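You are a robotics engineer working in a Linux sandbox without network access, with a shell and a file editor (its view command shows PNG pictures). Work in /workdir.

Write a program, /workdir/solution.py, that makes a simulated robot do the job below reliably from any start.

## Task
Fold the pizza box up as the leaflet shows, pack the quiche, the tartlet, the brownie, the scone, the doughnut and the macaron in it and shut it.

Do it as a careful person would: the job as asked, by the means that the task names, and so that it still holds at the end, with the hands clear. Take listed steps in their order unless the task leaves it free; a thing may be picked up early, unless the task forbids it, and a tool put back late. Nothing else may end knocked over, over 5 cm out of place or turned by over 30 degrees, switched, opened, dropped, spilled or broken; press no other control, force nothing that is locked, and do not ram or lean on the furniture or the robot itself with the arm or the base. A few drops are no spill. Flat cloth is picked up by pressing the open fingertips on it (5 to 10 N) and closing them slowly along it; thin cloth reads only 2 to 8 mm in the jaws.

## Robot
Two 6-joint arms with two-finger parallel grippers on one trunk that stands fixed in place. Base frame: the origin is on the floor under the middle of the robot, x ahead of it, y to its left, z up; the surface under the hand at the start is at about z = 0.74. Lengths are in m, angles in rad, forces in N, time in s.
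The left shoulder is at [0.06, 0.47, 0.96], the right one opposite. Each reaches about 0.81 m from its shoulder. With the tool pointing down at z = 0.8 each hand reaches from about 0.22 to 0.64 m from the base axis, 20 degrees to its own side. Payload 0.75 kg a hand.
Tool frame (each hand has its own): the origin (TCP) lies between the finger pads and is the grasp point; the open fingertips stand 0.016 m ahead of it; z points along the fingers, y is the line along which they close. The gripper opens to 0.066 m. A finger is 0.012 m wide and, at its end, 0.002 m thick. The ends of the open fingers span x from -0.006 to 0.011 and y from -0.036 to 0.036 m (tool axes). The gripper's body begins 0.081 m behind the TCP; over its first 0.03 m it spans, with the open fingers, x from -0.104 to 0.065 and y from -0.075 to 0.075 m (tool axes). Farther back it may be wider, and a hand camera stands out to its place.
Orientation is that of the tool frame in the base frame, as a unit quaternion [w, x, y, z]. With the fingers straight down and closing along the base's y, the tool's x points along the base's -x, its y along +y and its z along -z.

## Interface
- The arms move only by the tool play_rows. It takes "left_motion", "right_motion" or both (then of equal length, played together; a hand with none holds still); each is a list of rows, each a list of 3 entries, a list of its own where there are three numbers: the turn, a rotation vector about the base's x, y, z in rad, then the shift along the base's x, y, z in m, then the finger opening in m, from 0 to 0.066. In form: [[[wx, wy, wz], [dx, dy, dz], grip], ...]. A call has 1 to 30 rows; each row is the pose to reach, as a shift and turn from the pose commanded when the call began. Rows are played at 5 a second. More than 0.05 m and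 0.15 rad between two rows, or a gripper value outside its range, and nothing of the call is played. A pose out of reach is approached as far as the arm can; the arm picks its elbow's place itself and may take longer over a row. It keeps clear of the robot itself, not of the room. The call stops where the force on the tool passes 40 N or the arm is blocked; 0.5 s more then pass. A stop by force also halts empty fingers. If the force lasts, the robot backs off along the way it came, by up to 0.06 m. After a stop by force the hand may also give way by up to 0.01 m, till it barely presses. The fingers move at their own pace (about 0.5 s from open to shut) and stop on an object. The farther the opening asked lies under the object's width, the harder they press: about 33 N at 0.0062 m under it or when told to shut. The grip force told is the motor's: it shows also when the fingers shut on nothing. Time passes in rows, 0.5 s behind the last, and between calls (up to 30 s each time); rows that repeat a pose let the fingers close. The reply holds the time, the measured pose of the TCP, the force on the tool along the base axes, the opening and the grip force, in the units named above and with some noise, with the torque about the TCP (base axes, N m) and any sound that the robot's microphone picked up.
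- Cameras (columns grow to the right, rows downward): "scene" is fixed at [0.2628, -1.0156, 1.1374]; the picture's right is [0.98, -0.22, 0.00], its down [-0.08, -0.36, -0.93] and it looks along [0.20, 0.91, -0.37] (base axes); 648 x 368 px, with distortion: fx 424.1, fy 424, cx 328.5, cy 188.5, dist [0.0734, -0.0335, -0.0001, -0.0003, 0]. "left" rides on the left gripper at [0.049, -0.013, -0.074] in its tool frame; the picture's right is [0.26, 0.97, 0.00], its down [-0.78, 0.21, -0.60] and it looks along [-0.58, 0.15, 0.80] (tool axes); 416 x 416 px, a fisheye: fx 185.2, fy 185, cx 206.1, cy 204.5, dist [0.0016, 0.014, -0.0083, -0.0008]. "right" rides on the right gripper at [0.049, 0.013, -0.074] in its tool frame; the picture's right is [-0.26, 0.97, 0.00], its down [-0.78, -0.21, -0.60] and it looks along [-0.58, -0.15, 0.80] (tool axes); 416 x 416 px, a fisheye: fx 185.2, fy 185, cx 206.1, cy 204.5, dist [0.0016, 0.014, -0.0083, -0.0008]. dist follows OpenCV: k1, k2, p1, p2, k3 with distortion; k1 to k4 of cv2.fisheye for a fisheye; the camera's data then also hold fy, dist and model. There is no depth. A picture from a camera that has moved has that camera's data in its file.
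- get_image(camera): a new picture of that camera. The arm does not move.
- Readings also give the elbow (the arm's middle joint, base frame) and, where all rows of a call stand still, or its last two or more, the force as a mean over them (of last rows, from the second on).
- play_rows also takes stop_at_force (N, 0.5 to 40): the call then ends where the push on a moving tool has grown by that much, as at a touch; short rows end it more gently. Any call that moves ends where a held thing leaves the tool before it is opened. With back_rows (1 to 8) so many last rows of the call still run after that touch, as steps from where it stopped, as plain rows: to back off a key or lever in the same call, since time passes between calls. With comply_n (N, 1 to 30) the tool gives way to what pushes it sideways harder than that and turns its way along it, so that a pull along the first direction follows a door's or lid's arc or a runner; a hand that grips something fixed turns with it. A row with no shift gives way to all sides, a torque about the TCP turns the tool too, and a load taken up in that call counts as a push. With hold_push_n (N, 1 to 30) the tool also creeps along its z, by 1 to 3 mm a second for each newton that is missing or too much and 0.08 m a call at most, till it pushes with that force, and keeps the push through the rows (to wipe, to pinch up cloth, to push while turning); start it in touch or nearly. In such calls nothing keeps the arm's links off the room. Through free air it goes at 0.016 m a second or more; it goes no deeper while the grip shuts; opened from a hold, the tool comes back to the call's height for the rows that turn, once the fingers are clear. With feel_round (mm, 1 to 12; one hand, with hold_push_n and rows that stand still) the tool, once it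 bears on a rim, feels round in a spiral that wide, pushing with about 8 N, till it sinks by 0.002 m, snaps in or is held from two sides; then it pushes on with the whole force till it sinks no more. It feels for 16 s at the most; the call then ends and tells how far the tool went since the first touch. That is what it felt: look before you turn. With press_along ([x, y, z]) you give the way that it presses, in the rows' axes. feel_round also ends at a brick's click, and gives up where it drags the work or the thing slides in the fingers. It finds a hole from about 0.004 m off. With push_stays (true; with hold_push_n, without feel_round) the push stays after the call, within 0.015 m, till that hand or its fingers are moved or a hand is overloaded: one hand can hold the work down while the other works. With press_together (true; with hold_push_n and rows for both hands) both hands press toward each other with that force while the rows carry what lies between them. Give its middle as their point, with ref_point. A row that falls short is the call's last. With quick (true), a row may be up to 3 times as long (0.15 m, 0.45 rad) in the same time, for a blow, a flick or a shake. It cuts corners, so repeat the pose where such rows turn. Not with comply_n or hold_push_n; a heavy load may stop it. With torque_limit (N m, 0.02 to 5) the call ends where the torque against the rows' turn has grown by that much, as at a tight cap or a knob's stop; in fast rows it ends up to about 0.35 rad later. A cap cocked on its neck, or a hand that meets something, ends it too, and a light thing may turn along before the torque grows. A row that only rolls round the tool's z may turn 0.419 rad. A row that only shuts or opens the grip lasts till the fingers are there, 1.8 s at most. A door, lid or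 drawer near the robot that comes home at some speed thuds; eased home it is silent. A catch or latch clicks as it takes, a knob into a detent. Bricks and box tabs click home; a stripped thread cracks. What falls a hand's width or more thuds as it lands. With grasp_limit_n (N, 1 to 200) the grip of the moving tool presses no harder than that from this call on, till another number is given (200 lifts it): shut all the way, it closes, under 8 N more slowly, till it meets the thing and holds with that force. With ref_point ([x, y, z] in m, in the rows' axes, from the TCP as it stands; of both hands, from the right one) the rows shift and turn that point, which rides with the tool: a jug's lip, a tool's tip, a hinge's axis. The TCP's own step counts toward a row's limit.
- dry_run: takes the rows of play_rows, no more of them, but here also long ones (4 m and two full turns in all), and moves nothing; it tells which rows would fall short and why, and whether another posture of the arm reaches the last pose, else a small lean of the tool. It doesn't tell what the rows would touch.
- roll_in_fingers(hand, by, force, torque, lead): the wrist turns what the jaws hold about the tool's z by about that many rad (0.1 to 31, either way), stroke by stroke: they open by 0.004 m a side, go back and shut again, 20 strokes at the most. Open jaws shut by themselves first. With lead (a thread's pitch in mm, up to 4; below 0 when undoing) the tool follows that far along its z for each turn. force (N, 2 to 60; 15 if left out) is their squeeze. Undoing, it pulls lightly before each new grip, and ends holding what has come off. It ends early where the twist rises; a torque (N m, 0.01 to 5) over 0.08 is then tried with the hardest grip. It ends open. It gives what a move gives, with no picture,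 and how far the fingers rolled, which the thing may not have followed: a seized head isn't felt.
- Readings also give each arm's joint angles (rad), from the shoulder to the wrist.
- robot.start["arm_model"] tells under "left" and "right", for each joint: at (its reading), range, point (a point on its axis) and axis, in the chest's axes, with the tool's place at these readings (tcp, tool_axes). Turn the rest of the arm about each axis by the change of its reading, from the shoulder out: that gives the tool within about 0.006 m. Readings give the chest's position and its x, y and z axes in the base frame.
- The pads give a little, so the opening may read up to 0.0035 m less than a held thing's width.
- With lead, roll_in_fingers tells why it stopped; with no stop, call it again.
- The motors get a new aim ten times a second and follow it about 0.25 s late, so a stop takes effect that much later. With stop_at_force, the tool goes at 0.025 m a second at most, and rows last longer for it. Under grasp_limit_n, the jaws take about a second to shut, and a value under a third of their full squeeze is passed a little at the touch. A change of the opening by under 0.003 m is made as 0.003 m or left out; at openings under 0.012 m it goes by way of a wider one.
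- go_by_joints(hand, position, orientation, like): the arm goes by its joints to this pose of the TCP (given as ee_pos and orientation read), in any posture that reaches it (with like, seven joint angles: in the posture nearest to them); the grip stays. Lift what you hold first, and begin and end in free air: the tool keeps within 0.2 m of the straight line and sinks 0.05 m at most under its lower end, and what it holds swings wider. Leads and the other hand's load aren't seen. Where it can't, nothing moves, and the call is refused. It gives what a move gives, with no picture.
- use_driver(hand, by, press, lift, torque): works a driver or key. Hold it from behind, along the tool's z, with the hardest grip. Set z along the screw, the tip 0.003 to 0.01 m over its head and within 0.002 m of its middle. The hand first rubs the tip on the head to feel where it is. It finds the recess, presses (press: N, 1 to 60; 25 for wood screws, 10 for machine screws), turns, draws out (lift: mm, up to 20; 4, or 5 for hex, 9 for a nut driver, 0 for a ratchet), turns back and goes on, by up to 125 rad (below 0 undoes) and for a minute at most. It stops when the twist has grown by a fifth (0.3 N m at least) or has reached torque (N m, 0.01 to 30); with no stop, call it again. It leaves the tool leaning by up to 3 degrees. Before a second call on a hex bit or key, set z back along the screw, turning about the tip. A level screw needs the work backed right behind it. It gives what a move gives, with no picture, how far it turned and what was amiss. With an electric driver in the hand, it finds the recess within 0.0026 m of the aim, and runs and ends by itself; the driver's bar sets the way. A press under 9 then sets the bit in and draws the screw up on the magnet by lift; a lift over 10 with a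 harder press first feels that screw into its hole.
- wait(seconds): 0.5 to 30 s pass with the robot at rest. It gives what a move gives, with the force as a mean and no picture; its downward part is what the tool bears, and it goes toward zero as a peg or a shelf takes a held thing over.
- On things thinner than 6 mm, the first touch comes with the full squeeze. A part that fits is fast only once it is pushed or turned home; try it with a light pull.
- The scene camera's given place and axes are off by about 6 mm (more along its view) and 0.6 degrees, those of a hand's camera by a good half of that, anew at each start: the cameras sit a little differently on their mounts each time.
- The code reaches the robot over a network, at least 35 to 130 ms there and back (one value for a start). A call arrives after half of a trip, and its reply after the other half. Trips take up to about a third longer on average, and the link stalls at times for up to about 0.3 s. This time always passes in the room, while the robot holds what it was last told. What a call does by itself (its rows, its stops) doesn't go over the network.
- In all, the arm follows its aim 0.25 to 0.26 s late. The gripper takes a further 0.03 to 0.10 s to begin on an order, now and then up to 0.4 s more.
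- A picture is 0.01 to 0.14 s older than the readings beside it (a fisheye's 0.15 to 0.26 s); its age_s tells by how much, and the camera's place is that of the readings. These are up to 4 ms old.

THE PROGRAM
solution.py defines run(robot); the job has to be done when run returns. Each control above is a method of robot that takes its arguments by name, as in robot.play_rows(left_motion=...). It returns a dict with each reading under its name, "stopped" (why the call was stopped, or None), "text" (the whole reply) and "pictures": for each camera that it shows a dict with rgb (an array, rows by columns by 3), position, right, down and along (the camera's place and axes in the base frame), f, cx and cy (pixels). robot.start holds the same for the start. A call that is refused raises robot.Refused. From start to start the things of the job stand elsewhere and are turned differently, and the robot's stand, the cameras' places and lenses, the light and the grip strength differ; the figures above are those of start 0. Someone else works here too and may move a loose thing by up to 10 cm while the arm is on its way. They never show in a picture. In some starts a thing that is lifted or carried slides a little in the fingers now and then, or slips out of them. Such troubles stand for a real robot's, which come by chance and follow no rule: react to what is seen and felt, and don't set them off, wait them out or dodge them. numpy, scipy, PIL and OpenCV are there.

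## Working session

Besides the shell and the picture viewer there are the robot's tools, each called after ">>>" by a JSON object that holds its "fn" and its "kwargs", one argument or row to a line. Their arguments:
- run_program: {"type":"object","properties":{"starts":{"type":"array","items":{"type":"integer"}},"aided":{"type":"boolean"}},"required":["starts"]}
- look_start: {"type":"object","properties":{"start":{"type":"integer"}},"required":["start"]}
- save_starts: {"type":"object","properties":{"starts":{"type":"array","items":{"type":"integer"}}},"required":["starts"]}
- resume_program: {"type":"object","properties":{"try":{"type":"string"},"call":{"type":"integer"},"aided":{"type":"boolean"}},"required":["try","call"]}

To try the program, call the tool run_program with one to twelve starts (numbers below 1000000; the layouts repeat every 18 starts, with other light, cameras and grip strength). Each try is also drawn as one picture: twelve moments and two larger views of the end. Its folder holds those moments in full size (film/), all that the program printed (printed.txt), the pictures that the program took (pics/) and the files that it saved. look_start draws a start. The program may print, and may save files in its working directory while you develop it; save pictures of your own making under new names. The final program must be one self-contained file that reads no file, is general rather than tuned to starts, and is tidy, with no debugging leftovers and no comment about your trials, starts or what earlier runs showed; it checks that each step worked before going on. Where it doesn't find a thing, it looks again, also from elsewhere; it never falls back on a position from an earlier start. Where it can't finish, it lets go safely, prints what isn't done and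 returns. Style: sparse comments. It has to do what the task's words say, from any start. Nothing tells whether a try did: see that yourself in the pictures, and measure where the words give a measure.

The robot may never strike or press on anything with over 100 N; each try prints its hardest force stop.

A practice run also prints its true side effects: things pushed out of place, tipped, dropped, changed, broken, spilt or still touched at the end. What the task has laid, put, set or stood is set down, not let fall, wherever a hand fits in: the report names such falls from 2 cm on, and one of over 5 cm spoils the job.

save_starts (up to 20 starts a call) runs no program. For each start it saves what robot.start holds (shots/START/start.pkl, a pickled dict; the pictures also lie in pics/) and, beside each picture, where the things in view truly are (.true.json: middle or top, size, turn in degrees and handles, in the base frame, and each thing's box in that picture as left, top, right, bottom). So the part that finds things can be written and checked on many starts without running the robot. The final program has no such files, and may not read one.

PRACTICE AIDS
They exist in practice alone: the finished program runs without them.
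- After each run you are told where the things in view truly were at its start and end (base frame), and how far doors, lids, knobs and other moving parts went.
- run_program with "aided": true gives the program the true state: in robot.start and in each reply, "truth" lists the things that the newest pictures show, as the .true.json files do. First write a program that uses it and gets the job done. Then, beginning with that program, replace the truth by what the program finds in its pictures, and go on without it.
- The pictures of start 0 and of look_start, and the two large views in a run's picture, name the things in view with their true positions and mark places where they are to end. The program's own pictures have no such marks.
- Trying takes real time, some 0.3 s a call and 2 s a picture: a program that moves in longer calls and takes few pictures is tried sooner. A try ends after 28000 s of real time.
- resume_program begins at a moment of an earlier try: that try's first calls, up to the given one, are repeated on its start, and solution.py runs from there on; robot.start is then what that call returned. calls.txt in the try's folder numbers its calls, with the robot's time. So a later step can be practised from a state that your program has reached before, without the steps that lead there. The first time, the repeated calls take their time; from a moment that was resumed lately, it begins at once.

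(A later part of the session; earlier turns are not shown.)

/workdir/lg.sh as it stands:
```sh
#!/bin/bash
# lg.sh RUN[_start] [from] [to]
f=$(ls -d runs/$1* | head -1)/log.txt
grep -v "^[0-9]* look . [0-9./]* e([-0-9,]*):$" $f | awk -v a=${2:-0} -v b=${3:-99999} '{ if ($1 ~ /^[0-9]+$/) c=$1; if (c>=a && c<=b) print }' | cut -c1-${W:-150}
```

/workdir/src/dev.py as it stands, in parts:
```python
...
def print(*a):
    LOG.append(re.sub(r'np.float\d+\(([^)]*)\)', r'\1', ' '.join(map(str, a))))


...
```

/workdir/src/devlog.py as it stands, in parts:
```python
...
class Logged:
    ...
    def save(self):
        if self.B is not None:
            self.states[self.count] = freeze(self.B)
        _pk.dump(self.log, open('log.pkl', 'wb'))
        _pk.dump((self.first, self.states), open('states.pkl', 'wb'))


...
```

```bash
cd /workdir && cat src/work.py src/arm.py
```

```text
PARKED = {h: frame(aim(-EZ, -EX), (0.28, -s * 0.33, 0.98)) for h, s in SIGN.items()}
PITCHES = np.arange(-0.6, 0.61, 0.15)
CORNER = 0.0049 * EX


def leaning(hand, point, tilt, spin=0.0):
    """Tool axes that lean away from the shoulder, with the jaws level and the camera underneath."""
    out = rz(spin) @ unit((point - SHOULDER[hand]) * [1, 1, 0])
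    return aim(out * np.sin(tilt) - EZ * np.cos(tilt), -out)


def standing(R, point):
    """The tool pose that has the low edge of its fingertips at `point`."""
    return held(R, point, TIP - CORNER * np.clip(8 * R[2, 0], -1, 1))


def crowding(hand, busy, margin=0.04):
    """A penalty on a hand's pose for being near the poses `busy` of the other."""
    others = np.vstack([balls(OTHER[hand], T, OPEN) for T in busy])
    return lambda T: 30 * max(0, margin - gap(balls(hand, T, 0), others))


class Worker(Body):
    """Looking, choosing postures, holding and shifting the box, and trying again."""

    def __init__(self, robot):
        super().__init__(robot)
        self.unsure, self.board, self.food, self.slack, self.held = {}, None, {}, 1.0, None

    def calibrate(self, view):
        if view.hand != 'scene':
            self.world.arrive(view.hand, view.q)
            arm = self.arm[view.hand]
            if min(arm.width, arm.grip) > 0.03 and arm.squeeze < 2:
                self.world.see_fingers(view, arm.width)
        return view

    def study(self, view, spans=(0, 0.05, 0.13)):
        """Fit the box to a picture, also allowing that it has been moved; false if it isn't seen."""
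        world = self.world
        self.calibrate(view)
        world.loosen()
        x, P = world.x, world.P
        best = 0.35, x, P, None
        tried = []  #dev
        for span in spans:
            world.x, world.P = x.copy(), P.copy()
            if span > 0.1:
                world.loosen(0.05, 0.2)
            score, settled = world.fit(view, self.unsure, span)
            tried.append((score, world.expected))  #dev
            score -= 1.5 * span + 0.01 * max(0, world.surprise(x, P) - 8)
            best = max(best, (score, world.x, world.P, settled), key=lambda k: k[0])
            if best[0] > 0.6:
                break
        _, world.x, world.P, settled = best
        doubts = world.doubtful(view) - {*self.unsure, *WALL} if settled is not None and view.hand != 'scene' else ()
        if doubts:
            before, score = (world.x, world.P), world.agreement(view)
            world.x, world.P = world.x.copy(), world.P.copy()
            was = world.angles  #dev
            world.loosen(0.01, 0.02)
            if world.fit(view, {n: (world.angles[n], 0.3) for n in doubts})[0] < score + 0.05:
                world.x, world.P = before
            print('  doubts', {n: (round(np.degrees(was[n])), round(np.degrees(world.angles[n]))) for n in doubts})  #dev
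        looked(self, view, tried, settled)  #dev
        self.unsure = {n: guess for n, guess in self.unsure.items() if n not in (settled or ())}
        return settled is not None

    def look(self, hand):
        """Check that the box is where the move was planned for."""
        before = self.world.get('box')
        if not self.study(self.picture(hand)):
            raise Trouble('the box is not seen')
        if np.abs((self.world.get('box') - before) * (1, 1, 0.12)).max() > 0.025:
            raise Trouble('the box has moved')

    def glance(self, hand, **guesses):
        """See what a move has done to the box."""
        self.world.loosen(0.01, 0.04)
        if not self.study(self.picture(hand)):
            self.survey()

    def expect(self, name, angle, spread=0.3):
        self.unsure[name] = angle, spread
        self.world.set_angle(name, angle, 0.01)

    def vantages(self, hands, point, distance=0.15, lean=0.5):
        """Poses to look at a point from, the easiest first."""
        poses = [(h, held(leaning(h, point, tilt, spin), point, distance * EZ), abs(tilt - lean) + 0.3 * abs(spin))
                 for h, tilt, spin in product(hands, (0.2, 0.55, 0.9), (0, -0.8, 0.8))]
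        rated = [(self.cost(h, [T], margin=0.04, tips=0) + bias, h, T) for h, T, bias in poses]
        return [(h, T) for cost, h, T in sorted(rated, key=lambda k: k[0]) if cost < 3]

    def survey(self):
        """Look at the box from one side after another, till it and the creases last worked on are known."""
        frames, seen = self.world.frames(), False
        name = next(iter(self.unsure), 'base')
        point = apply(frames[name], vec(*np.mean(PANELS[name][3], 0), 0))
        for hand in HANDS:
            self.clear(hand)
        for k, (hand, T) in enumerate(self.vantages(HANDS, point)[:4]):
            self.park(OTHER[hand])
            self.travel(hand, T, OPEN)
            seen |= self.study(self.picture(hand))
            if seen and (k or not self.unsure):
                break
        if not seen:
            for hand in HANDS:
                self.park(hand)
            self.discover([self.picture(c) for c in ('scene', 'right', 'left')])
        self.unsure = {}

    def discover(self, views):
        """Find the box anywhere before the robot, and the board."""
        world = self.world
        world.forget(world.at['box'], (0.42, -0.18, 0), 0.1)
        world.forget(world.at['box'], world.locate(views, 0.24), (0.02, 0.02, 0.05))
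        if sum(self.study(view, (0, 0.08)) for view in views) < 2:
            raise Trouble('the box is not found')
        self.board = find_board(world, views)
        self.obstruct()

    def obstruct(self, *leave):
        """List what the hands have to keep off, besides the box."""
        ring = np.array([(np.cos(a), np.sin(a)) for a in np.arange(8) * np.pi / 4])
        beyond_box = frame(ry(np.pi / 2), (0.6, -0.3, TABLE + 0.1)), np.array([(.1, -.25), (.1, .25), (-.1, .25), (-.1, -.25)])
        self.fixtures = [beyond_box, (self.board if self.food else raised(self.board, 0.026), BOARD)]
        self.fixtures += [(frame(p=p + k * PASTRIES[n][1] * EZ), ring * 0.027)
                          for n, (p, _) in self.food.items() if n not in leave for k in (0.3, 1)]

    def angle(self, *names):
        """The sum of these creases' angles, as seen."""
        if set(names) & set(self.unsure):
            self.survey()
        return sum(self.world.angles[n] for n in names)

    def attempt(self, what, done, action, tries):
        self.slack = 1.0
        for k in range(tries + 1):
            try:
                if done():
                    return True
                if k < tries:
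                    tell(self, f'== {what}')  #dev
                    action()
            except (Trouble, self.robot.Refused) as trouble:
                print(f'{what}: {trouble}')
                self.recover()
        return False

    def recover(self):
        for _ in range(2):
            try:
                return self.survey()
            except (Trouble, self.robot.Refused) as trouble:
                print(f'looking again: {trouble}')

    def clear(self, hand):
        """Let go and draw back, if the hand is down at the work."""
        arm = self.arm[hand]
        T = arm.pose
        if hand == 'right' and self.held:
            self.leave_side()
        elif T[2, 3] < TABLE + 0.07 or self.room(hand, [T], arm.width) < 0.005:
            with suppress(Trouble):
                wider = arm.width + 0.015 * (arm.grip > 0 or arm.width > 0.001)
                self.play(hand, [raised(T, 0.004)] * 6, [arm.grip] * 3 + [wider] * 3)
            with suppress(Trouble):
                self.play(hand, through([T, backed(T, 0.06), frame(p=(0, -0.02 * SIGN[hand], 0.03)) @ backed(T, 0.06)]))

    def park(self, hand):
        if np.linalg.norm(self.arm[hand].pose[:3, 3] - PARKED[hand][:3, 3]) > 0.04:
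            self.travel(hand, PARKED[hand])

    def choose(self, options, path, bias, margin=0.004, **room):
        """The option (a hand, and more) whose path is easiest and clearest."""
        rated = []
        for option in sorted(options, key=lambda k: bias(*k)):
            if rated and bias(*option) > min(rated)[0]:
                break
            poses = path(*option)
            rated.append((self.cost(option[0], poses, margin=margin, **room) + bias(*option), len(rated), option, poses))
        cost, _, option, poses = min(rated)
        print('  chose', *[np.round(k, 2) if not isinstance(k, str) else k for k in option], f'cost {cost:.2f} strain {strain(option[0], poses):.2f}')  #dev
        if strain(option[0], poses) > 1.3:
            self.slack *= 0.5
            raise Trouble('out of reach')
        return option

    def bear_down(self, hand, T, force):
        self.play(hand, [T] * 4, loads=[wrench(T, -f * EZ) for f in np.linspace(2, force, 4)])
        arm = self.arm[hand]
        higher = apply(arm.pose, TIP)[2] - apply(T, TIP)[2]
        if abs(higher) > 0.003: print(f'  touch {higher * 1e3:.0f}')  #dev
        if higher < -0.012:
            raise Trouble('nothing is under the fingertips')
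        if higher < -0.002:
            self.play(hand, [raised(T, max(higher, -0.008))] * 2, loads=wrench(T, -force * EZ))

    def lift_off(self, hand, height=0.08):
        T = self.arm[hand].goal
        self.play(hand, [raised(T, 0.002)] + line(T, raised(T, height)), free=True)

    def pin(self, hand, spots, busy):
        """Hold the box down with a fingertip, away from the poses `busy` of the other hand."""
        def path(hand, spot, tilt):
            point = apply(self.world.box, (*spot, 0.001))
            T = standing(leaning(hand, point, tilt), point)
            return [raised(T, 0.06), raised(T, 0.006), T]

        crowded = crowding(hand, busy)
        how = self.choose(product([hand], spots, np.arange(0, 0.81, 0.1)), path, lambda *k: abs(k[2] - 0.3) + crowded(path(*k)[2]), width=0)
        self.travel(hand, path(*how)[0], 0.0)
        self.look(hand)
        self.move(hand, path(*how)[1], exact=0.002)
        self.bear_down(hand, path(*how)[2], 15)
        tell(self, 'pinned', hand)  #dev

    def board_edge(self, x, lane):
        """The board's least y within `lane` of x."""
        corners = apply(self.board, np.c_[BOARD, np.zeros(4)])
        rim = np.vstack([np.linspace(a, b, 20) for a, b in zip(corners, np.roll(corners, 1, 0))])
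        return rim[np.abs(rim[:, 0] - x) < lane, 1].min(initial=1.0)

    def put(self, near, far, y, room, heading=0.0):
        """See that the box is between two x, at y but `room` short of the board, and turned to `heading` if it has a wall to turn it by.

        Tells how often it was moved.
        """
        for moves in range(3):
            x0, y0, yaw = self.world.get('box')
            walls = [n for n in SIDES if self.angle(n) > 1.15]
            x, turn = np.clip(x0, near + 0.005, far - 0.005), heading if walls else yaw
            y1 = min(y, self.board_edge(x, (0.115 if len(walls) == 2 else 0.16) + 0.1 * abs(turn)) - room - 0.04 * abs(turn))
            if (np.abs([x0 - x, y0 - y1 - 0.002, yaw - turn]) < self.slack * vec(0.012, 0.017, 0.1)).all():
                return moves
            stops = [(x0, min(y0, y1), yaw), (x, min(y0, y1), turn), (x, y1, turn)]
            boxes = [frame(rz(a), (x, y, TABLE + CARD / 2)) for x, y, a in stops]
            self.park('left')
            self.pull(walls, boxes) if walls else self.drag(boxes)
            self.world.forget(self.world.at['box'], stops[-1], (0.02, 0.02, 0.1))
            tell(self, f'put at {np.round(stops[-1], 3)}', 'right')  #dev
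            self.glance('right')
        return 3

    def drag(self, boxes):
        """Slide the flat blank through these poses under a fingertip."""
        self.pin('right', [(np.clip(0.36 - boxes[0][0, 3], -0.02, 0.04), 0)], [PARKED['left']])
        hold = inv(self.world.box) @ self.arm['right'].goal
        poses = through([box @ hold for box in [self.world.box] + boxes], 0.012)
        self.play('right', poses, loads=[wrench(T, -12 * EZ) for T in poses])
        self.lift_off('right')

    def pull(self, walls, boxes):
        """Slide the box through these poses by one of its side walls."""
        self.play('right', through(self.take_side(walls, boxes), 0.01, 0.04), free=True)
        self.leave_side()

    def take_side(self, walls, boxes, spots=(0,), busy=(PARKED['left'],)):
        """Grip a side wall from above; tells the tool's poses for the box as it lies and as in `boxes`."""
        def path(hand, wall, v, c, pitch):
            first, hold = [held(rx(pitch) @ aim(-EZ, c * EY), vec(u if wall == 'side+' else -u, v, 0.028))
                           for u in (0.0965 + 0.04 * np.cos(self.world.angles[wall]), 0.0965)]
            return [raised(self.world.box @ first, 0.05)] + [box @ hold for box in [self.world.box] + boxes]

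        crowded = crowding('right', busy, 0.022)
        how = self.choose(product(['right'], walls, spots, (-1, 1), PITCHES), path,
                          lambda *k: 1.5 * abs(k[4]) + 5 * abs(k[2]) + crowded(path(*k)[1]), margin=-1)
        self.travel('right', path(*how)[0], 0.04)
        self.look('right')
        poses = path(*how)[1:]
        self.play('right', [raised(path(*how)[0], -0.02), poses[0]], free=True)
        self.play('right', poses[:1] * 3, 0.0, grasp_limit_n=20)
        self.held = how[1], self.world.angles[how[1]]
        self.world.set_angle(how[1], 1.56, 0.02)
        self.world.loosen(0.004)
        return poses

    def leave_side(self):
        T, (wall, angle), self.held = self.arm['right'].goal, self.held, None
        self.world.set_angle(wall, angle, 0.05)
        self.play('right', [T] * 3 + line(T, raised(T, 0.07)), 0.04)


STIFFNESS = vec(108, 312, 212, 67, 138, 31)
FRICTION = vec(4.5, 11.7, 6.5, 2.8, 3, 4) * 1e-3
SCATTER = vec(1.3, 1.3, 2.2, 3, 3.5, 3.5) * 1e-3
SLACK = vec(1.2, 1.2, 2, 3, 3, 3) * 1e-3
DECK = (0.175, 0.84)
FINGER = np.array([(.003, .003, .008, .006), (.002, .006, -.007, .010), (0, .009, -.025, .015), (0, .012, -.048, .022)])
PALM = np.array([(.05, 0, -.08, .025), (-.083, 0, -.115, .03), (-.045, 0, -.125, .025), (0, 0, -.13, .036), (0, 0, -.17, .04),
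                 (0, 0, -.21, .04), (.005, .02, -.095, .026), (.005, -.02, -.095, .026)])
BULK = np.vstack([PALM[:2], [(.005, s * .055, -.092, .022) for s in (-1, 1)]])
OTHER = dict(zip(HANDS, HANDS[::-1]))


class Trouble(Exception):
    """A step went wrong and may be tried again."""


def sag(hand, q):
    T, on, axes = chain(hand, q)
    return (np.cross(T[:3, 3] - 0.1 * T[:3, 2] - on, EZ) * axes).sum(1) * vec(0, .044, .04, .09, .06, 0)


def held(R, point, local=TIP):
    """The tool pose with these axes that has the tool's point `local` at `point`."""
    return frame(R, point - R @ local)


def raised(T, height):
    return frame(T[:3, :3], T[:3, 3] + height * EZ)


def line(A, B, step=0.03, turn=0.1):
    n = int(max(np.linalg.norm(B[:3, 3] - A[:3, 3]) / step, np.linalg.norm(logr(B[:3, :3] @ A[:3, :3].T)) / turn)) + 1
    return [blend(A, B, k / n) for k in range(1, n + 1)]


def through(poses, step=0.03, turn=0.1):
    return [T for A, B in zip(poses, poses[1:]) for T in line(A, B, step, turn)]


def backed(T, distance):
    return T @ frame(p=(0, 0, -distance))


def wrench(T, force, at=TIP):
    return np.r_[force, np.cross(T[:3, :3] @ at, force)]


def deck_gap(spheres):
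    return (np.hypot((spheres[:, 0] - DECK[0]).clip(0), (spheres[:, 2] - DECK[1]).clip(0)) - spheres[:, 3]).min()


def strain(hand, poses):
    """How awkward the worst stretch of this path is; over 1 it can't be played."""
    worst, q = 0, None
    for T in poses[:1] + through(poses, 0.06, 0.25):
        last, q = q, ik(hand, T, q)
        worst = max(worst, (stretch(hand, T) - 0.53) / 0.06, (0.4 - np.minimum(q - Q_LOW, Q_HIGH - q).min()) / 0.3,
                    (0.45 - q[4]) / 0.4, 0 if last is None else (np.abs(q - last).max() - 0.3) / 0.5,
                    (0.016 - deck_gap(np.c_[apply(T, BULK[:, :3]), BULK[:, 3]])) / 0.013)
    return worst


def balls(hand, T, width):
    """Spheres that stand for the hand and forearm, from the fingertips back."""
    fingers = [(x, s * (width / 2 + y), z, r) for x, y, z, r in FINGER for s in (-1, 1)]
    tool = np.vstack([fingers, [(.005, s * max(.04, width / 2 + .021), -.092, .022) for s in (-1, 1)], PALM])
    on = chain(hand, ik(hand, T))[1]
    return np.vstack([np.c_[apply(T, tool[:, :3]), tool[:, 3]], np.c_[np.linspace(on[3], on[2], 6)[1:], np.full(5, .04)]])


def gap(a, b):
    return (np.linalg.norm(a[:, None, :3] - b[:, :3], axis=2) - a[:, None, 3] - b[:, 3]).min()


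def slab_gap(spheres, T, shape):
    """The least distance from spheres to a flat convex outline in the frame T."""
    p = apply(inv(T), spheres[:, :3])
    return (np.hypot(beyond(p, shape).clip(0), p[:, 2]) - spheres[:, 3]).min()


def whole_arm(hand, T, width):
    on = chain(hand, ik(hand, T))[1]
    return np.vstack([balls(hand, T, width), np.c_[np.linspace(on[2], on[0] - 0.1 * EZ, 9), np.full(9, .05)]])


class Arm:
    """Turns true tool poses into commands, allowing for sag, friction, play and the force to be put on."""

    def __init__(self, hand, world, reply):
        self.hand, self.world = hand, world
        self.way, self.grip, self.extra = np.zeros(6), OPEN, np.zeros(6)
        self.lag = np.c_[np.zeros(6), FRICTION]
        self.doubt = np.array([np.diag([0.004**2, (0.25 * f)**2]) for f in FRICTION])
        self.take(reply)
        self.relax()
        self.resync()

    def take(self, reply):
        self.read = tool_frame(reply, self.hand)
        self.q = joints(reply, self.hand)
        if stretch(self.hand, self.read) < 0.59 and abs(self.q[4]) > 0.3:
            self.q = ik(self.hand, self.read, self.q)
        self.width = reply[self.hand + '_grip_width']
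        self.squeeze = reply[self.hand + '_finger_force']
        self.force = np.array(reply.get(self.hand + '_mean force', reply[self.hand + '_wrist_force']))

    def relax(self):
        self.command = fk(self.hand, self.q + 0.9 * sag(self.hand, self.q))

    def resync(self):
        self.goal, self.wanted, self.load, self.extra = self.pose, self.q.copy(), np.zeros(6), np.zeros(6)
        self.doubt[:, 0, 0] += 0.006**2

    @property
    def pose(self):
        return self.world.tool(self.hand, self.q, self.way, self.read)

    def plan(self, poses, loads):
        """For each pose: the command, and what the joints should then read."""
        rows, way = [], self.way
        wanted = self.wanted if self.load.any() or self.extra.any() else self.q
        active = np.full(6, self.extra.any())
        for T, load in zip(poses, loads):
            q = ik(self.hand, T, wanted)
            step = q - self.world.error(self.hand, q, way) - wanted
            moves = (step * way > 0) & (active | (np.abs(step) > SLACK / 2)) | (np.abs(step) > SLACK * np.where(active, 0.5, 1.5))
            way, active = np.where(moves, np.sign(step), way), active | moves
            wanted = np.where(moves, q - self.world.error(self.hand, q, way), wanted)
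            push = jacobian(self.hand, q).T @ load / STIFFNESS
            aimed = wanted + sag(self.hand, wanted) + self.lag[:, 0] + self.lag[:, 1] * np.where(active, way, np.clip(2 * push / FRICTION, -0.7, 0.7)) + push + self.extra
            rows.append((fk(self.hand, aimed), way, wanted, T, load))
        return rows

    def learn(self, before):
        """After a move through free air: how far each joint rests behind its command."""
        behind = ik(self.hand, self.command, self.q) - self.q - sag(self.hand, self.q)
        self.doubt[:, 0, 0] += min(0.005 * np.linalg.norm(self.q - before), 0.004)**2
        for j in np.flatnonzero(np.abs(self.q - before) > 0.004):
            h = vec(1, self.way[j])
            spread = h @ self.doubt[j] @ h + SCATTER[j]**2
            gain = self.doubt[j] @ h / spread
            self.lag[j] += gain * np.clip(behind[j] - h @ self.lag[j], -3 * spread**0.5, 3 * spread**0.5)
            self.doubt[j] -= np.outer(gain, h @ self.doubt[j])


class Body:
    def __init__(self, robot):
        self.robot, self.world = robot, World()
        self.arm = {h: Arm(h, self.world, robot.start) for h in HANDS}
        self.sounds, self.fixtures = [], []

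    def take(self, reply):
        for arm in self.arm.values():
            arm.take(reply)
        self.sounds += [str(v) for k, v in reply.items() if 'sound' in k or 'hear' in k]

    def play(self, hand, poses, grips=None, loads=None, free=False, firm=0.0, carrying=False, **options):
        """Move a hand through true poses, with an opening and a push for each or for all."""
        arm, other, n = self.arm[hand], self.arm[OTHER[hand]], len(poses)
        grips = np.broadcast_to(arm.grip if grips is None else grips, n).clip(0, OPEN)
        arm.extra = np.clip(arm.extra + firm * (arm.wanted - arm.q), -0.08, 0.08) if firm else np.zeros(6)
        todo = list(zip(arm.plan(poses, np.broadcast_to(0.0 if loads is None else loads, (n, 6))), grips))
        while todo:
            rows, kept, before = [], other.command, arm.q
            for row, grip in todo:
                rows += [((C, *row[1:]), grip) for C in line(rows[-1][0][0] if rows else arm.command, row[0], 0.048, 0.145)]
            part, todo = rows[:30], rows[30:]
            (_, arm.way, arm.wanted, arm.goal, arm.load), arm.grip = part[-1]
            stop = self.send(hand, [(row[0], grip) for row, grip in part], **options)
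            gave = re.search(r'row (\d+).*left the tool', stop)
            if gave and not carrying:
                todo = rows[min(int(gave[1]), len(part)) - 1:]
                if other.load.any() or other.extra.any():
                    self.send(other.hand, [(C, other.grip) for C in line(other.command, kept, 0.048, 0.145)])
            elif stop:
                for arm in self.arm.values():
                    arm.resync()
                raise Trouble(stop)
        if free:
            arm.learn(before)

    def send(self, hand, rows, **options):
        """Play commanded poses and openings; tells why they were cut short. A stop relaxes both arms."""
        A = self.arm[hand].command
        motion = [[logr(C[:3, :3] @ A[:3, :3].T).tolist(), (C[:3, 3] - A[:3, 3]).tolist(), float(grip)] for C, grip in rows]
        reply = self.robot.play_rows(**{hand + '_motion': motion}, **options)
        self.take(reply)
        self.arm[hand].command = rows[-1][0]
        if reply['stopped']:
            print('  stop', hand, reply['stopped'][8:60])  #dev
            for arm in self.arm.values():
                arm.relax()
        return reply['stopped'] or ''.join(str(v) for k, v in reply.items() if 'out of reach' in k)

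    def move(self, hand, T, grip=None, step=0.03, exact=None, **options):
        """A straight move through free air; with `exact`, the fingertips end within about that of their place."""
        arm = self.arm[hand]
        poses = line(arm.goal, T, step)
        if exact and len(poses) > 1:
            poses.insert(-1, blend(poses[-2], T, 0.75))
        self.play(hand, poses, grip, free=True, **options)
        for _ in range(2 if exact else 0):
            if self.miss(hand) > exact:
                self.play(hand, [T], free=True)

    def miss(self, hand):
        arm = self.arm[hand]
        tips = [TIP + s * arm.width / 2 * EY for s in (-1, 1)]
        return np.linalg.norm(apply(arm.pose, tips) - apply(arm.goal, tips), axis=1).max()

    def room(self, hand, poses, width=OPEN, skip=(), tips=0, frames=None):
        """The least gap to anything, leaving out the panels `skip` and the first `tips` spheres of each finger."""
        spheres = np.vstack([balls(hand, T, w)[2 * tips:] for T, w in zip(poses, np.broadcast_to(width, len(poses)))])
        other, frames = self.arm[OTHER[hand]], frames or self.world.frames()
        gaps = [slab_gap(spheres, frames[n], PANELS[n][3]) for n in NAMES if n not in skip]
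        gaps += [(spheres[:, 2] - spheres[:, 3]).min() - TABLE, deck_gap(spheres)]
        gaps += [gap(spheres, balls(other.hand, other.pose, other.width)) - 0.01]
        return min(gaps + [slab_gap(spheres, T, shape) for T, shape in self.fixtures])

    def cost(self, hand, poses, width=OPEN, margin=0.012, tips=3, **options):
        awkward = strain(hand, poses)
        if awkward > 3:
            return 10 + awkward
        return awkward + 3 * max(0, awkward - 0.9) + max(0, margin - self.room(hand, poses, width, tips=tips, **options)) * 100

    def travel(self, hand, T, grip=None, **options):
        """To T by the safest of a few ways: out of the present place, across by the joints, and in."""
        arm = self.arm[hand]
        width = max(arm.width, grip or 0)

        def ways(X):
            return [[X]] + [[X, raised(X, h)] for h in (0.03, 0.07, 0.12, 0.2)] + \
                   [[X, backed(X, d), raised(backed(X, d), h)] for d in (0.04, 0.09) for h in (0, 0.06, 0.14)]

        def rated(X, w):
            least = min(0.015, self.room(hand, [X], w, tips=1) - 0.002)
            return [(max(0, strain(hand, P) - max(0.9, strain(hand, [X]))) * 10 + len(through(P)) * 0.01 +
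                     max(0, least - self.room(hand, [X] + through(P, 0.015), w, tips=1)) * 300, P) for P in ways(X)]

        def across(A, B):
            return [fk(hand, q) for q in np.linspace(ik(hand, A, arm.q), ik(hand, B), 14)]

        pairs = sorted(((a + b, out, back) for a, out in rated(arm.goal, arm.width) for b, back in rated(T, width)), key=lambda k: k[0])
        best = (np.inf,)
        for base, out, back in pairs:
            if base < best[0]:
                total = base + max(0, 0.03 - self.room(hand, across(out[-1], back[-1]), width)) * 60
                best = min(best, (total, out, back), key=lambda k: k[0])
        _, out, back = best
        if best[0] > 1.2: print('travel cost', hand, round(best[0], 2), len(out), len(back))  #dev
        if len(out) > 1:
            self.play(hand, through(out), free=True)
        try:
            self.jump(hand, back[-1])
        except self.robot.Refused:
            print('refused')  #dev
            self.play(hand, across(out[-1], back[-1]), free=True)
        if len(back) > 2:
            self.move(hand, back[1], grip)
        self.move(hand, T, grip, **options)

    def jump(self, hand, T):
        """Go by the joints, which also makes the commanded pose known again."""
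        arm = self.arm[hand]
        q = ik(hand, T) - self.world.error(hand, ik(hand, T), 0)
        q = q + sag(hand, q)
        C, before = fk(hand, q), arm.q
        x, y, z, w = Rot.from_matrix(C[:3, :3]).as_quat()
        self.take(self.robot.go_by_joints(hand=hand, position=C[:3, 3].tolist(), orientation=[w, x, y, z],
                                          like=np.insert(q, 2, 0).tolist()))
        arm.way = np.where(np.abs(arm.q - before) > 0.01, np.sign(arm.q - before), arm.way)
        arm.command, arm.goal, arm.wanted, arm.load, arm.extra = C, arm.pose, arm.q, np.zeros(6), np.zeros(6)
        arm.learn(before)

    def picture(self, camera):
        return self.view(self.robot.get_image(camera=camera)['pictures'][camera], camera)

    def view(self, cam, camera):
        spheres = np.vstack([whole_arm(h, a.pose, a.width) for h, a in self.arm.items() if h != camera])
        if camera == 'scene':
            return View(cam, camera).mask(camera_frame(cam), spheres)
        arm, mount = self.arm[camera], self.world.mount(camera)
        return View(cam, camera, arm.q, arm.way, arm.read).mask(arm.pose @ mount, spheres, mount, arm.width)
```

```bash
cd /workdir && python3 t34.py 096_start1 515 526; ls runs/096_start1/pics | tail -12; cat t34.py; cat t37.py; cat lib.py | head -40
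```

```text
515 play_rows r 66,0,0,0,0 -> w55.1 g8  {'grasp_limit_n': 6} 
516 play_rows r 41,41,41,41 -> w54.8 g7  {'grasp_limit_n': 6} 
517 play_rows r 41,41,41,41,40,40,40,40,40,40 -> w52.8 g15  {'grasp_limit_n': 15} 
518 play_rows r 40,40,39,39,39,39,38,38,38,37 -> w41.8 g9  {'grasp_limit_n': 15} 
519 play_rows r 37,36,35,34,33,31 -> w36.5 g11  {'grasp_limit_n': 12} 
520 play_rows r 31,31,31,31,31,31 -> w35.4 g12  {'grasp_limit_n': 12} 
521 play_rows r 31,31,31 -> w32.5 g2  {} 
522 play_rows r 36,40,44,49,53,57,62,66,66,66,66,66,66,66,66,66,66,66,66,66,66 -> w66.1 g0  {} 
523 get_image  {'camera': 'right'} 
524 go_by_joints  {'hand': 'right'} 
525 play_rows r 66,66 -> w65.8 g0  {} 
526 get_image  {'camera': 'right'} 
582_right.json
582_right.png
585_right.json
585_right.png
588_right.json
588_right.png
592_scene.json
592_scene.png
593_right.json
593_right.png
594_left.json
594_left.png
import sys,glob,pickle,numpy as np
d=glob.glob(f'/workdir/runs/{sys.argv[1]}*')[0]
log=pickle.load(open(d+'/log.pkl','rb')); first=pickle.load(open(d+'/states.pkl','rb'))[0]
for k in range(int(sys.argv[2]),int(sys.argv[3])+1):
    n,kw,r,_=log[k-first]
    s=f'{k} {n} '
    for h in ('left','right'):
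        if h+'_motion' in kw:
            s+=h[0]+' '+','.join('%.0f'%(x[2]*1e3) for x in kw[h+'_motion'])+' -> w%.1f g%.0f '%(r[h+'_grip_width']*1e3,r[h+'_finger_force'])
    print(s,{a:b for a,b in kw.items() if 'motion' not in a and a not in('position','orientation','like')},str(r.get('stopped') or '')[:110])
import sys, pickle, glob, numpy as np
def go(run, a, b):
    d = glob.glob(f'runs/{run}*')[0]
    log = pickle.load(open(d + '/log.pkl', 'rb'))
    first = pickle.load(open(d + '/states.pkl', 'rb'))[0]
    last = None
    out = []
    for i, (name, kw, r, _) in enumerate(log):
        if not a <= i + first <= b: continue
        t = {k['name']: k for k in r.get('truth', [])}
        v = [t.get('pizza box ' + n, {}).get('now') for n in ('front wall', 'wall top', 'inner wall', 'left side', 'right side', 'left front ear', 'right front ear')]
        if v[1] is None: continue
        if last is None or any(x is not None and y is not None and abs(x - y) > 2 for x, y in zip(v[:3], last[:3])):
            out.append(f'{i + first}: ' + '/'.join('-' if x is None else f'{x:.0f}' for x in v[:3]) + ' s' + ','.join('-' if x is None else f'{x:.0f}' for x in v[3:]))
            last = v
    print(run, ' | '.join(out))
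for k in sys.argv[1:]:
    run, a, b = k.split(':')
    go(run, int(a), int(b))
from dv import *
import types,time
def build(*mods):
    src=''.join(open(f'/workdir/src/{n}.py').read() for n in ('base','model','track','food','arm','work','fold','pack','job','devlog','dev')+mods)
    m=types.ModuleType('sol'); m.RESUME=None; exec(compile(src,'sol','exec'),m.__dict__); return m
def views(m,run,st=None):
    d=glob.glob(f'/workdir/runs/{int(run):03d}_start{"*" if st is None else st}')[0]
    L=pickle.load(open(d+'/log.pkl','rb')); first,S=pickle.load(open(d+'/states.pkl','rb'))
    for s in shots(L):
        n=s['i']+first
        if n not in S: continue
        a=pickle.loads(S[n]); W=m.World(); vars(W).update(a['world'])
        if s['cam']=='scene': v=m.View(s['pic'],'scene')
        else:
            k=a['arm'][s['cam']]; v=m.View(s['pic'],s['cam'],k['q'],k['way'],k['read'])
        sp=np.vstack([m.whole_arm(h,W.tool(h,k['q'],k['way'],k['read']),k['width']) for h,k in a['arm'].items() if h!=s['cam']])
        v.mask(W.camera(v),sp,*(() if s['cam']=='scene' else (W.mount(s['cam']),a['arm'][s['cam']]['width'])))
        yield n,W,v,{k:np.radians(s['truth']['pizza box '+t]['now']) for k,t in m.TRUE.items() if 'pizza box '+t in s['truth']},a,s
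```

```bash
cd /workdir && ls runs/096_start1/pics | grep png | tail -12 | tr '\n' ' '; ls runs/096_start1/film; python3 -c "
from PIL import Image
import glob
f=sorted(glob.glob('runs/096_start1/pics/*right.png'))[-8:-2]
print(f)
im=Image.new('RGB',(416*3,416*2))
for i,x in enumerate(f): im.paste(Image.open(x),(416*(i%3),416*(i//3)))
im.save('v/a.png')"
```

```text
547_right.png 558_right.png 561_right.png 564_right.png 576_right.png 579_right.png 582_right.png 585_right.png 588_right.png 592_scene.png 593_right.png 594_left.png 00_0s.png
01_33s.png
02_71s.png
03_116s.png
04_167s.png
05_235s.png
06_292s.png
07_410s.png
08_565s.png
09_696s.png
10_816s.png
11_861s.png
['runs/096_start1/pics/561_right.png', 'runs/096_start1/pics/564_right.png', 'runs/096_start1/pics/576_right.png', 'runs/096_start1/pics/579_right.png', 'runs/096_start1/pics/582_right.png', 'runs/096_start1/pics/585_right.png']
```

View /workdir/v/a.png

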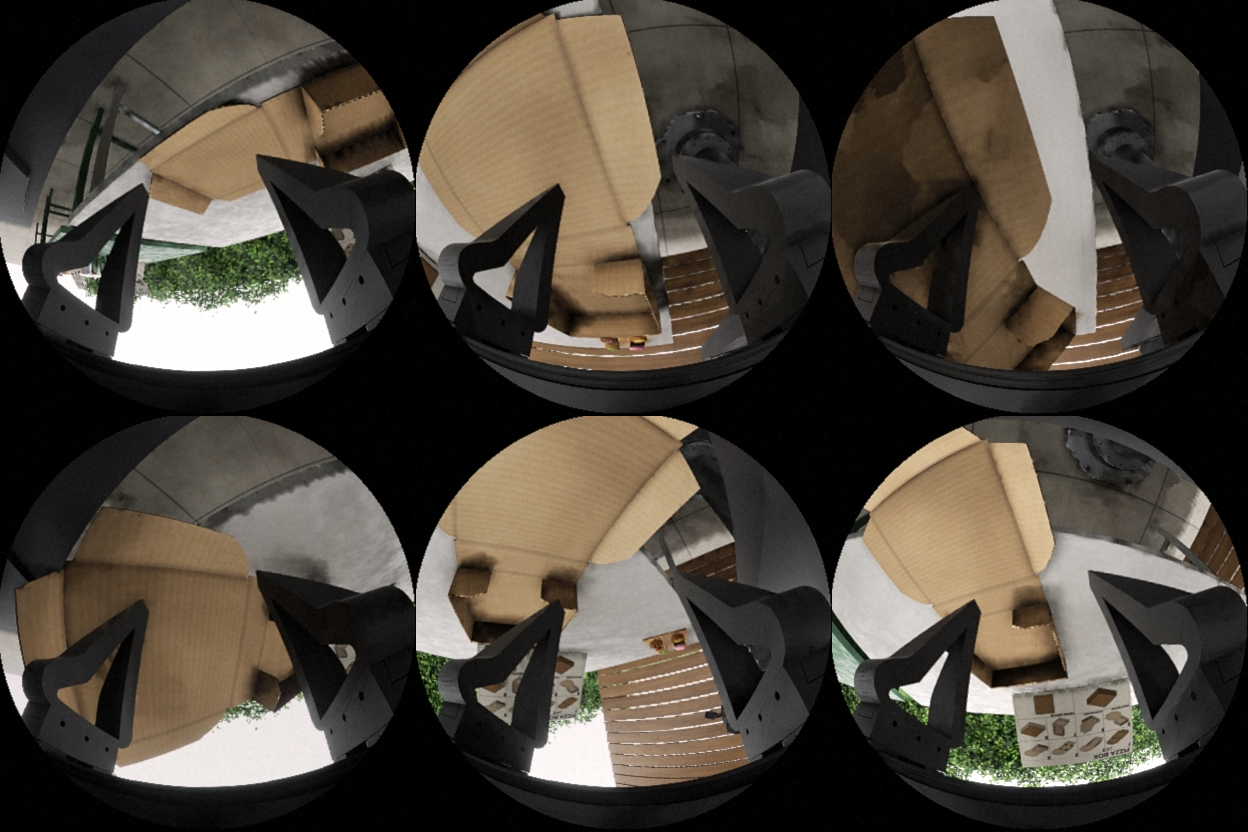

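```bash
cd /workdir && for s in 5:439:689 6:451:621 9:433:640; do IFS=: read a b c <<< "$s"; echo "#### $a"; W=120 ./lg.sh 096_start$a $b $c | grep -v "look\|chose\|doubts" | sed 's/ F(.*//' ; done
```

```text
#### 5
439 == folding the flap:
448 put at [ 0.381 -0.14   0.   ]: box(374,-129,742,1,t0) r(2,-0,1) w40 g0
457 catch -0.045 floor -1.8 (w61) a14: r(-3,-4,-3) w58 g6
458 bend 4 r0.00 (w55) a20: flap=3 box(371,-125,742,1,t0) r(-3,4,-1) w58 g6
459 bend 20 r0.22 (w54) a19: flap=20 r(-6,5,1) w56 g15
460 bend 36 r0.43 (w53) a14: flap=35 r(-6,2,-0) w49 g10
461 bend 68 r0.87 (w48) a15: flap=52 box(369,-114,742,2,t0) r(-3,4,-3) w38 g13
462 bend 68 r0.87 (w48) a18: box(370,-111,742,2,t0) r(-4,7,-6) w37 g10
  stop right in row 3 (right hand): the held thing left the tool;
472 == folding the flap:
479 bend 58 r0.34 (w55) a23: flap=58 r(-2,1,-0) w53 g6
480 bend 89 r0.67 (w45) a22: flap=97 r(-2,2,-2) w36 g0
481 bend 100 r0.79 (w40) a22: flap=108 r(-2,1,-3) w32 g0
484 == folding the wing-:
491 put at [ 0.415 -0.13   0.   ]: box(408,-122,742,1,t0) r(2,-1,-1) w40 g0
499 catch -0.045 floor -1.3 (w61) a16: r(-2,-0,-0) w61 g8
500 bend 4 r0.00 (w58) a17: w-=4 r(-1,-0,0) w61 g8
501 bend 20 r0.21 (w57) a19: w-=20 r(2,-1,0) w59 g14
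502 bend 36 r0.41 (w56) a11: w-=24 box(413,-121,742,1,t0) r(-0,-0,-1) w46 g0
503 bend 68 r0.83 (w50) a14: w-=14 r(3,-0,-6) w33 g0
509 == folding the wing-:
516 catch -0.045 floor 0.1 (w61) a15: r(-2,2,-0) w58 g13
517 bend 11 r0.00 (w57) a15: w-=17 r(-0,2,0) w58 g6
518 bend 27 r0.21 (w55) a16: w-=34 r(0,1,-0) w56 g14
519 bend 43 r0.42 (w53) a9: w-=37 box(420,-120,742,2,t0) r(0,0,-2) w39 g3
525 == folding the wing-:
532 catch -0.045 floor 0.3 (w61) a14: r(-1,0,-1) w54 g13
533 bend 11 r0.00 (w56) a14: w-=24 r(1,0,-0) w53 g6
534 bend 27 r0.21 (w54) a10: w-=40 r(0,-1,-1) w46 g14
535 bend 43 r0.43 (w52) a10: w-=43 box(428,-119,742,3,t0) r(2,-2,-3) w38 g8
536 bend 74 r0.86 (w47) a9: w-=69 r(-1,-2,-3) w36 g10
537 bend 77 r0.87 (w46) a9: r(-1,-4,-2) w34 g13
540 == folding the wing-:
547 put at [ 0.42 -0.13  0.  ]: box(412,-115,741,1,t0) r(0,-0,0) w40 g0
557 bend 70 r0.29 (w52) a24: w-=72 r(-1,-1,-1) w46 g1
558 bend 101 r0.54 (w39) a24: w-=96 r(-3,-2,-0) w38 g0
559 bend 133 r0.68 (w22) a22: w-=131 r(-4,-2,-1) w18 g0
560 bend 161 r0.87 (w11) a22: w-=160 r(-4,-1,-2) w7 g2
563 == folding the wing+:
570 put at [ 0.415 -0.09  -0.5  ]: box(409,-77,742,-27,t0) r(-1,0,-2) w40 g0
578 catch -0.045 floor -3.3 (w61) a16: w+=2 r(2,-0,-1) w59 g6
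579 bend 4 r0.00 (w58) a19: w+=5 r(-2,-1,0) w59 g5
580 bend 20 r0.21 (w57) a17: w+=2 box(405,-78,742,-26,t0) r(-9,0,-1) w41 g0
583 == folding the wing+:
589 catch -0.045 floor -2.5 (w61) a16: r(3,-0,-1) w60 g6
590 bend 8 r0.00 (w57) a17: w+=7 r(0,0,0) w60 g7
591 bend 24 r0.21 (w56) a13: w+=22 w-=92 flap=60 box(399,-76,742,-26,t0) r(1,2,1) w52 g9
592 bend 40 r0.41 (w54) a18: w+=6 w-=97 flap=66 box(381,-68,742,-23,t0) r(-9,0,-3) w39 g0
598 == folding the wing+:
605 put at [ 0.395 -0.09  -0.5  ]: box(394,-74,742,-24,t0) r(1,-0,-3) w40 g0
612 catch -0.045 floor -3.0 (w61) a18: r(0,-3,-2) w60 g6
613 bend 9 r0.00 (w60) a20: w+=11 w-=88 r(-2,-2,0) w60 g5
614 bend 25 r0.20 (w59) a19: w+=27 r(-1,-1,0) w58 g12
615 bend 41 r0.39 (w57) a12: w+=34 w-=100 flap=64 box(371,-66,742,-21,t0) r(0,5,-1) w44 g7
616 bend 73 r0.80 (w50) a12: w+=12 w-=98 flap=67 box(368,-65,742,-20,t0) r(0,-2,-4) w32 g0
625 == folding the wing+:
632 put at [ 0.395 -0.09  -0.5  ]: box(395,-76,742,-24,t0) r(-1,1,-2) w40 g0
639 catch -0.045 floor -3.5 (w61) a17: r(1,-0,-2) w58 g8
640 bend 11 r0.00 (w58) a18: w+=17 w-=89 r(-2,-1,-0) w58 g6
641 bend 27 r0.20 (w57) a8: w+=29 w-=95 flap=60 box(386,-73,742,-23,t0) r(2,2,-1) w44 g8
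642 bend 43 r0.41 (w55) a11: w+=42 w-=100 flap=65 box(375,-69,742,-21,t0) r(0,5,-0) w43 g8
643 bend 74 r0.82 (w48) a5: w+=63 r(7,2,0) w36 g10
644 bend 79 r0.87 (w47) a9: w+=72 r(3,0,-2) w33 g8
653 == folding the wing+:
660 put at [ 0.395 -0.09  -0.5  ]: box(393,-79,742,-24,t0) r(0,-0,-2) w40 g0
668 bend 65 r0.31 (w53) a24: w+=72 r(-1,2,-1) w46 g1
669 bend 97 r0.60 (w41) a22: w+=98 w-=88 r(1,4,0) w34 g0
670 bend 128 r0.75 (w23) a23: w+=124 r(3,3,-1) w19 g0
671 bend 159 r0.87 (w11) a23: w+=156 r(2,1,-2) w8 g27
674 == folding the wing+:
683 bend 113 r0.02 (w47) a47: w+=93 r(-0,-2,-0) w48 g9
684 bend 144 r0.33 (w35) a39: w+=123 w-=91 r(6,-2,0) w32 g0
685 bend 176 r0.60 (w8) a37: w+=163 r(11,0,4) w10 g18
686 bend 178 r0.60 (w6) a41: w+=166 w-=93 box(381,-73,742,-22,t0) r(8,1,-0) w9 g20
689 == folding the back:
#### 6
451 == folding the flap:
460 put at [ 0.38 -0.14  0.  ]: box(376,-147,742,-1,t0) r(0,0,1) w40 g0
468 catch -0.045 floor -1.5 (w61) a15: r(-1,-3,-2) w59 g5
469 bend 4 r0.00 (w57) a19: flap=4 box(375,-144,742,-1,t0) r(0,3,1) w59 g4
470 bend 20 r0.21 (w56) a20: flap=20 box(374,-139,742,-1,t0) r(-3,5,0) w55 g15
471 bend 36 r0.42 (w54) a13: flap=32 r(-3,2,-1) w46 g11
472 bend 68 r0.85 (w49) a17: flap=51 box(372,-127,742,-1,t0) r(-2,5,-3) w38 g12
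473 bend 71 r0.87 (w48) a18: r(-2,6,-4) w38 g11
482 == folding the flap:
490 bend 61 r0.33 (w54) a24: flap=61 r(-2,1,-1) w52 g8
491 bend 92 r0.65 (w43) a17: flap=82 box(371,-120,742,-1,t0) r(-3,-4,-2) w36 g1
492 bend 100 r0.73 (w40) a14: r(-4,-8,-2) w34 g0
501 == folding the wing-:
508 put at [ 0.415 -0.13   0.   ]: box(410,-134,742,-1,t0) r(0,1,-1) w40 g0
515 catch -0.045 floor 1.7 (w61) a16: r(-2,-1,-0) w58 g5
516 bend 4 r0.00 (w58) a16: w-=4 r(0,-0,-0) w58 g5
517 bend 20 r0.21 (w57) a16: w-=21 r(0,-0,-0) w57 g13
518 bend 36 r0.42 (w55) a16: w-=38 r(0,-0,0) w54 g15
519 bend 68 r0.84 (w49) a12: w-=60 box(413,-133,742,0,t0) r(-1,-0,-2) w43 g6
520 bend 71 r0.87 (w49) a12: w-=54 box(418,-132,742,1,t0) r(-1,-1,-3) w38 g13
526 == folding the wing-:
534 bend 65 r0.31 (w54) a28: w-=65 r(2,0,-0) w52 g7
535 bend 96 r0.61 (w41) a16: w-=78 r(-7,0,-1) w36 g9
536 bend 128 r0.76 (w23) a23: w-=119 r(-1,0,-1) w20 g0
537 bend 159 r0.87 (w11) a23: w-=144 r(-1,0,-1) w9 g1
540 == folding the wing-:
549 bend 110 r0.03 (w47) a44: w-=92 r(-2,1,0) w46 g4
550 bend 142 r0.33 (w36) a44: w-=138 r(-2,2,-0) w34 g3
551 bend 173 r0.60 (w11) a41: w-=172 r(-3,2,-0) w7 g0
552 bend 178 r0.60 (w6) a40: r(-6,2,0) w6 g6
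555 == folding the wing+:
562 put at [ 0.415 -0.114 -0.5  ]: box(411,-118,742,-29,t0) r(-2,-1,-2) w40 g0
570 catch -0.045 floor 0.2 (w61) a15: w+=2 box(414,-121,742,-29,t0) r(4,-2,-1) w61 g6
571 bend 4 r0.00 (w56) a19: w+=4 r(-2,-3,-0) w60 g7
572 bend 20 r0.21 (w56) a18: w+=22 r(-2,-3,0) w59 g16
573 bend 36 r0.42 (w54) a14: w+=37 box(411,-119,742,-30,t0) r(0,-1,1) w54 g13
574 bend 68 r0.86 (w49) a12: w+=53 w-=120 box(403,-114,742,-30,t0) r(-1,-3,-3) w39 g10
575 bend 68 r0.87 (w48) a14: w-=123 r(-3,-3,-4) w38 g12
  stop right in row 3 (right hand): the held thing left the tool;
585 == folding the wing+:
592 bend 60 r0.33 (w54) a21: w+=63 r(2,-2,0) w52 g6
593 bend 92 r0.65 (w44) a16: w+=79 w-=118 box(396,-106,742,-29,t0) r(5,-3,-0) w37 g3
594 bend 123 r0.87 (w28) a22: w+=114 w-=120 r(1,-4,-1) w25 g0
595 bend 155 r0.87 (w12) a22: w+=141 r(1,-6,-3) w8 g3
596 bend 157 r0.87 (w11) a21: r(2,-6,-1) w8 g0
599 == folding the wing+:
606 put at [ 0.398 -0.114 -0.5  ]: box(400,-110,742,-27,t0) r(-1,-0,-3) w40 g0
615 bend 110 r0.02 (w47) a44: w+=90 r(1,2,0) w46 g2
616 bend 142 r0.33 (w36) a44: w+=134 r(2,2,-0) w34 g3
617 bend 173 r0.60 (w10) a41: w+=172 r(4,3,0) w7 g0
618 bend 178 r0.60 (w6) a42: w-=101 r(5,2,0) w6 g8
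621 == folding the back:
#### 9
433 == folding the flap:
442 put at [ 0.38 -0.14  0.  ]: box(382,-148,741,-2,t0) r(1,-1,1) w40 g0
449 catch -0.045 floor -1.2 (w61) a15: r(1,-3,-0) w60 g5
450 bend 4 r0.00 (w57) a22: flap=4 box(377,-141,742,-2,t0) r(-2,6,-1) w59 g4
451 bend 20 r0.21 (w56) a20: flap=0 box(377,-138,742,-2,t0) r(-5,13,-1) w39 g0
454 == folding the flap:
460 catch -0.045 floor -0.6 (w61) a15: r(2,-3,-1) w60 g8
461 bend 5 r0.00 (w57) a22: flap=4 box(372,-132,742,-2,t0) r(-1,5,-1) w59 g4
462 bend 21 r0.21 (w56) a22: flap=20 r(-4,6,1) w58 g13
463 bend 37 r0.42 (w54) a16: flap=35 r(-5,2,-0) w50 g13
464 bend 68 r0.85 (w49) a10: flap=56 box(372,-129,742,-2,t0) r(-5,-2,-3) w41 g6
465 bend 71 r0.87 (w48) a10: flap=53 box(370,-125,742,-2,t0) r(-5,-2,-3) w38 g12
474 == folding the flap:
481 put at [ 0.38 -0.14  0.  ]: box(382,-149,742,-1,t0) r(1,-0,-1) w40 g0
489 bend 57 r0.34 (w55) a18: flap=56 r(-0,-3,2) w52 g5
490 bend 88 r0.68 (w45) a18: flap=95 r(-0,-2,-2) w37 g0
491 bend 100 r0.82 (w41) a18: flap=108 r(-1,-2,-4) w32 g0
500 == folding the wing-:
507 put at [ 0.415 -0.13   0.   ]: box(417,-135,741,-2,t0) r(-0,0,-1) w40 g0
514 catch -0.045 floor -1.4 (w61) a14: r(-3,0,-1) w58 g7
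515 bend 4 r0.00 (w56) a15: w-=4 r(-1,0,-1) w58 g7
516 bend 20 r0.21 (w55) a16: w-=20 r(0,0,0) w57 g12
517 bend 36 r0.43 (w54) a16: w-=37 r(1,1,1) w55 g15
518 bend 68 r0.86 (w48) a12: w-=61 box(420,-135,742,-1,t0) r(-1,2,-1) w43 g7
519 bend 68 r0.87 (w48) a15: w-=53 box(427,-134,742,0,t0) r(3,0,-3) w38 g13
  stop right in row 3 (right hand): the held thing left the tool;
526 == folding the wing-:
534 bend 64 r0.32 (w54) a25: w-=64 r(1,3,-0) w52 g5
535 bend 95 r0.62 (w42) a14: w-=76 r(-8,2,-2) w35 g9
  stop right in row 2 (right hand): the held thing left the tool;
537 bend 127 r0.79 (w24) a18: w-=91 box(430,-131,742,2,t0) r(-8,2,6) w27 g14
538 bend 158 r0.87 (w11) a19: w-=129 r(-5,0,-5) w8 g0
541 == folding the wing-:
548 put at [ 0.42 -0.13  0.  ]: box(420,-132,742,-1,t0) r(-0,1,-0) w40 g0
558 bend 102 r0.07 (w47) a46: w-=105 r(-2,-0,-0) w50 g16
559 bend 133 r0.33 (w38) a46: w-=138 r(-0,-0,0) w39 g4
560 bend 165 r0.60 (w18) a42: w-=165 box(417,-132,742,-1,t0) r(-3,0,-1) w15 g0
561 bend 178 r0.60 (w6) a41: w-=172 r(-5,-0,1) w7 g6
564 == folding the wing+:
571 put at [ 0.415 -0.09  -0.5  ]: box(415,-93,742,-28,t0) r(-0,0,-3) w40 g0
578 catch -0.045 floor 1.0 (w61) a13: r(3,-1,-0) w56 g6
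579 bend 4 r0.00 (w55) a15: w+=4 box(411,-93,742,-28,t0) r(-2,-0,0) w56 g5
580 bend 20 r0.22 (w54) a16: w+=20 r(-3,-1,-0) w54 g13
581 bend 36 r0.44 (w52) a15: w+=8 flap=63 box(402,-91,742,-26,t0) r(-10,0,-2) w35 g0
584 == folding the wing+:
590 catch -0.045 floor -1.0 (w61) a14: r(4,0,-1) w58 g4
591 bend 11 r0.00 (w55) a17: w+=13 box(399,-90,741,-25,t0) r(-1,0,0) w58 g7
592 bend 27 r0.21 (w54) a11: w+=27 w-=98 flap=69 box(383,-86,742,-23,t0) r(-1,2,-0) w46 g8
593 bend 43 r0.43 (w52) a12: w+=36 w-=106 flap=84 box(363,-83,742,-20,t1) r(-4,5,-2) w39 g7
594 bend 74 r0.86 (w47) a10: w+=63 flap=88 box(364,-86,742,-20,t0) r(1,1,-1) w37 g11
603 == folding the wing+:
610 put at [ 0.395 -0.09  -0.5  ]: box(406,-88,741,-26,t0) r(-1,0,-2) w40 g0
618 bend 60 r0.33 (w54) a20: w+=59 r(1,0,-1) w47 g2
619 bend 92 r0.66 (w44) a18: w+=87 flap=57 r(3,0,0) w36 g8
620 bend 123 r0.87 (w28) a22: w+=118 r(1,-2,-3) w24 g0
621 bend 155 r0.87 (w12) a20: w+=144 r(2,-7,-3) w8 g0
622 bend 157 r0.87 (w11) a20: w+=142 box(403,-87,742,-26,t0) r(3,-5,1) w9 g0
625 == folding the wing+:
634 bend 111 r0.02 (w47) a44: w+=92 r(2,-0,0) w47 g5
635 bend 142 r0.32 (w35) a40: w+=123 w-=94 r(6,-1,0) w34 g0
636 bend 174 r0.60 (w10) a38: w+=168 r(9,3,2) w8 g7
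637 bend 178 r0.60 (w6) a40: flap=63 box(393,-79,742,-24,t0) r(8,2,1) w8 g22
640 == folding the back:
```

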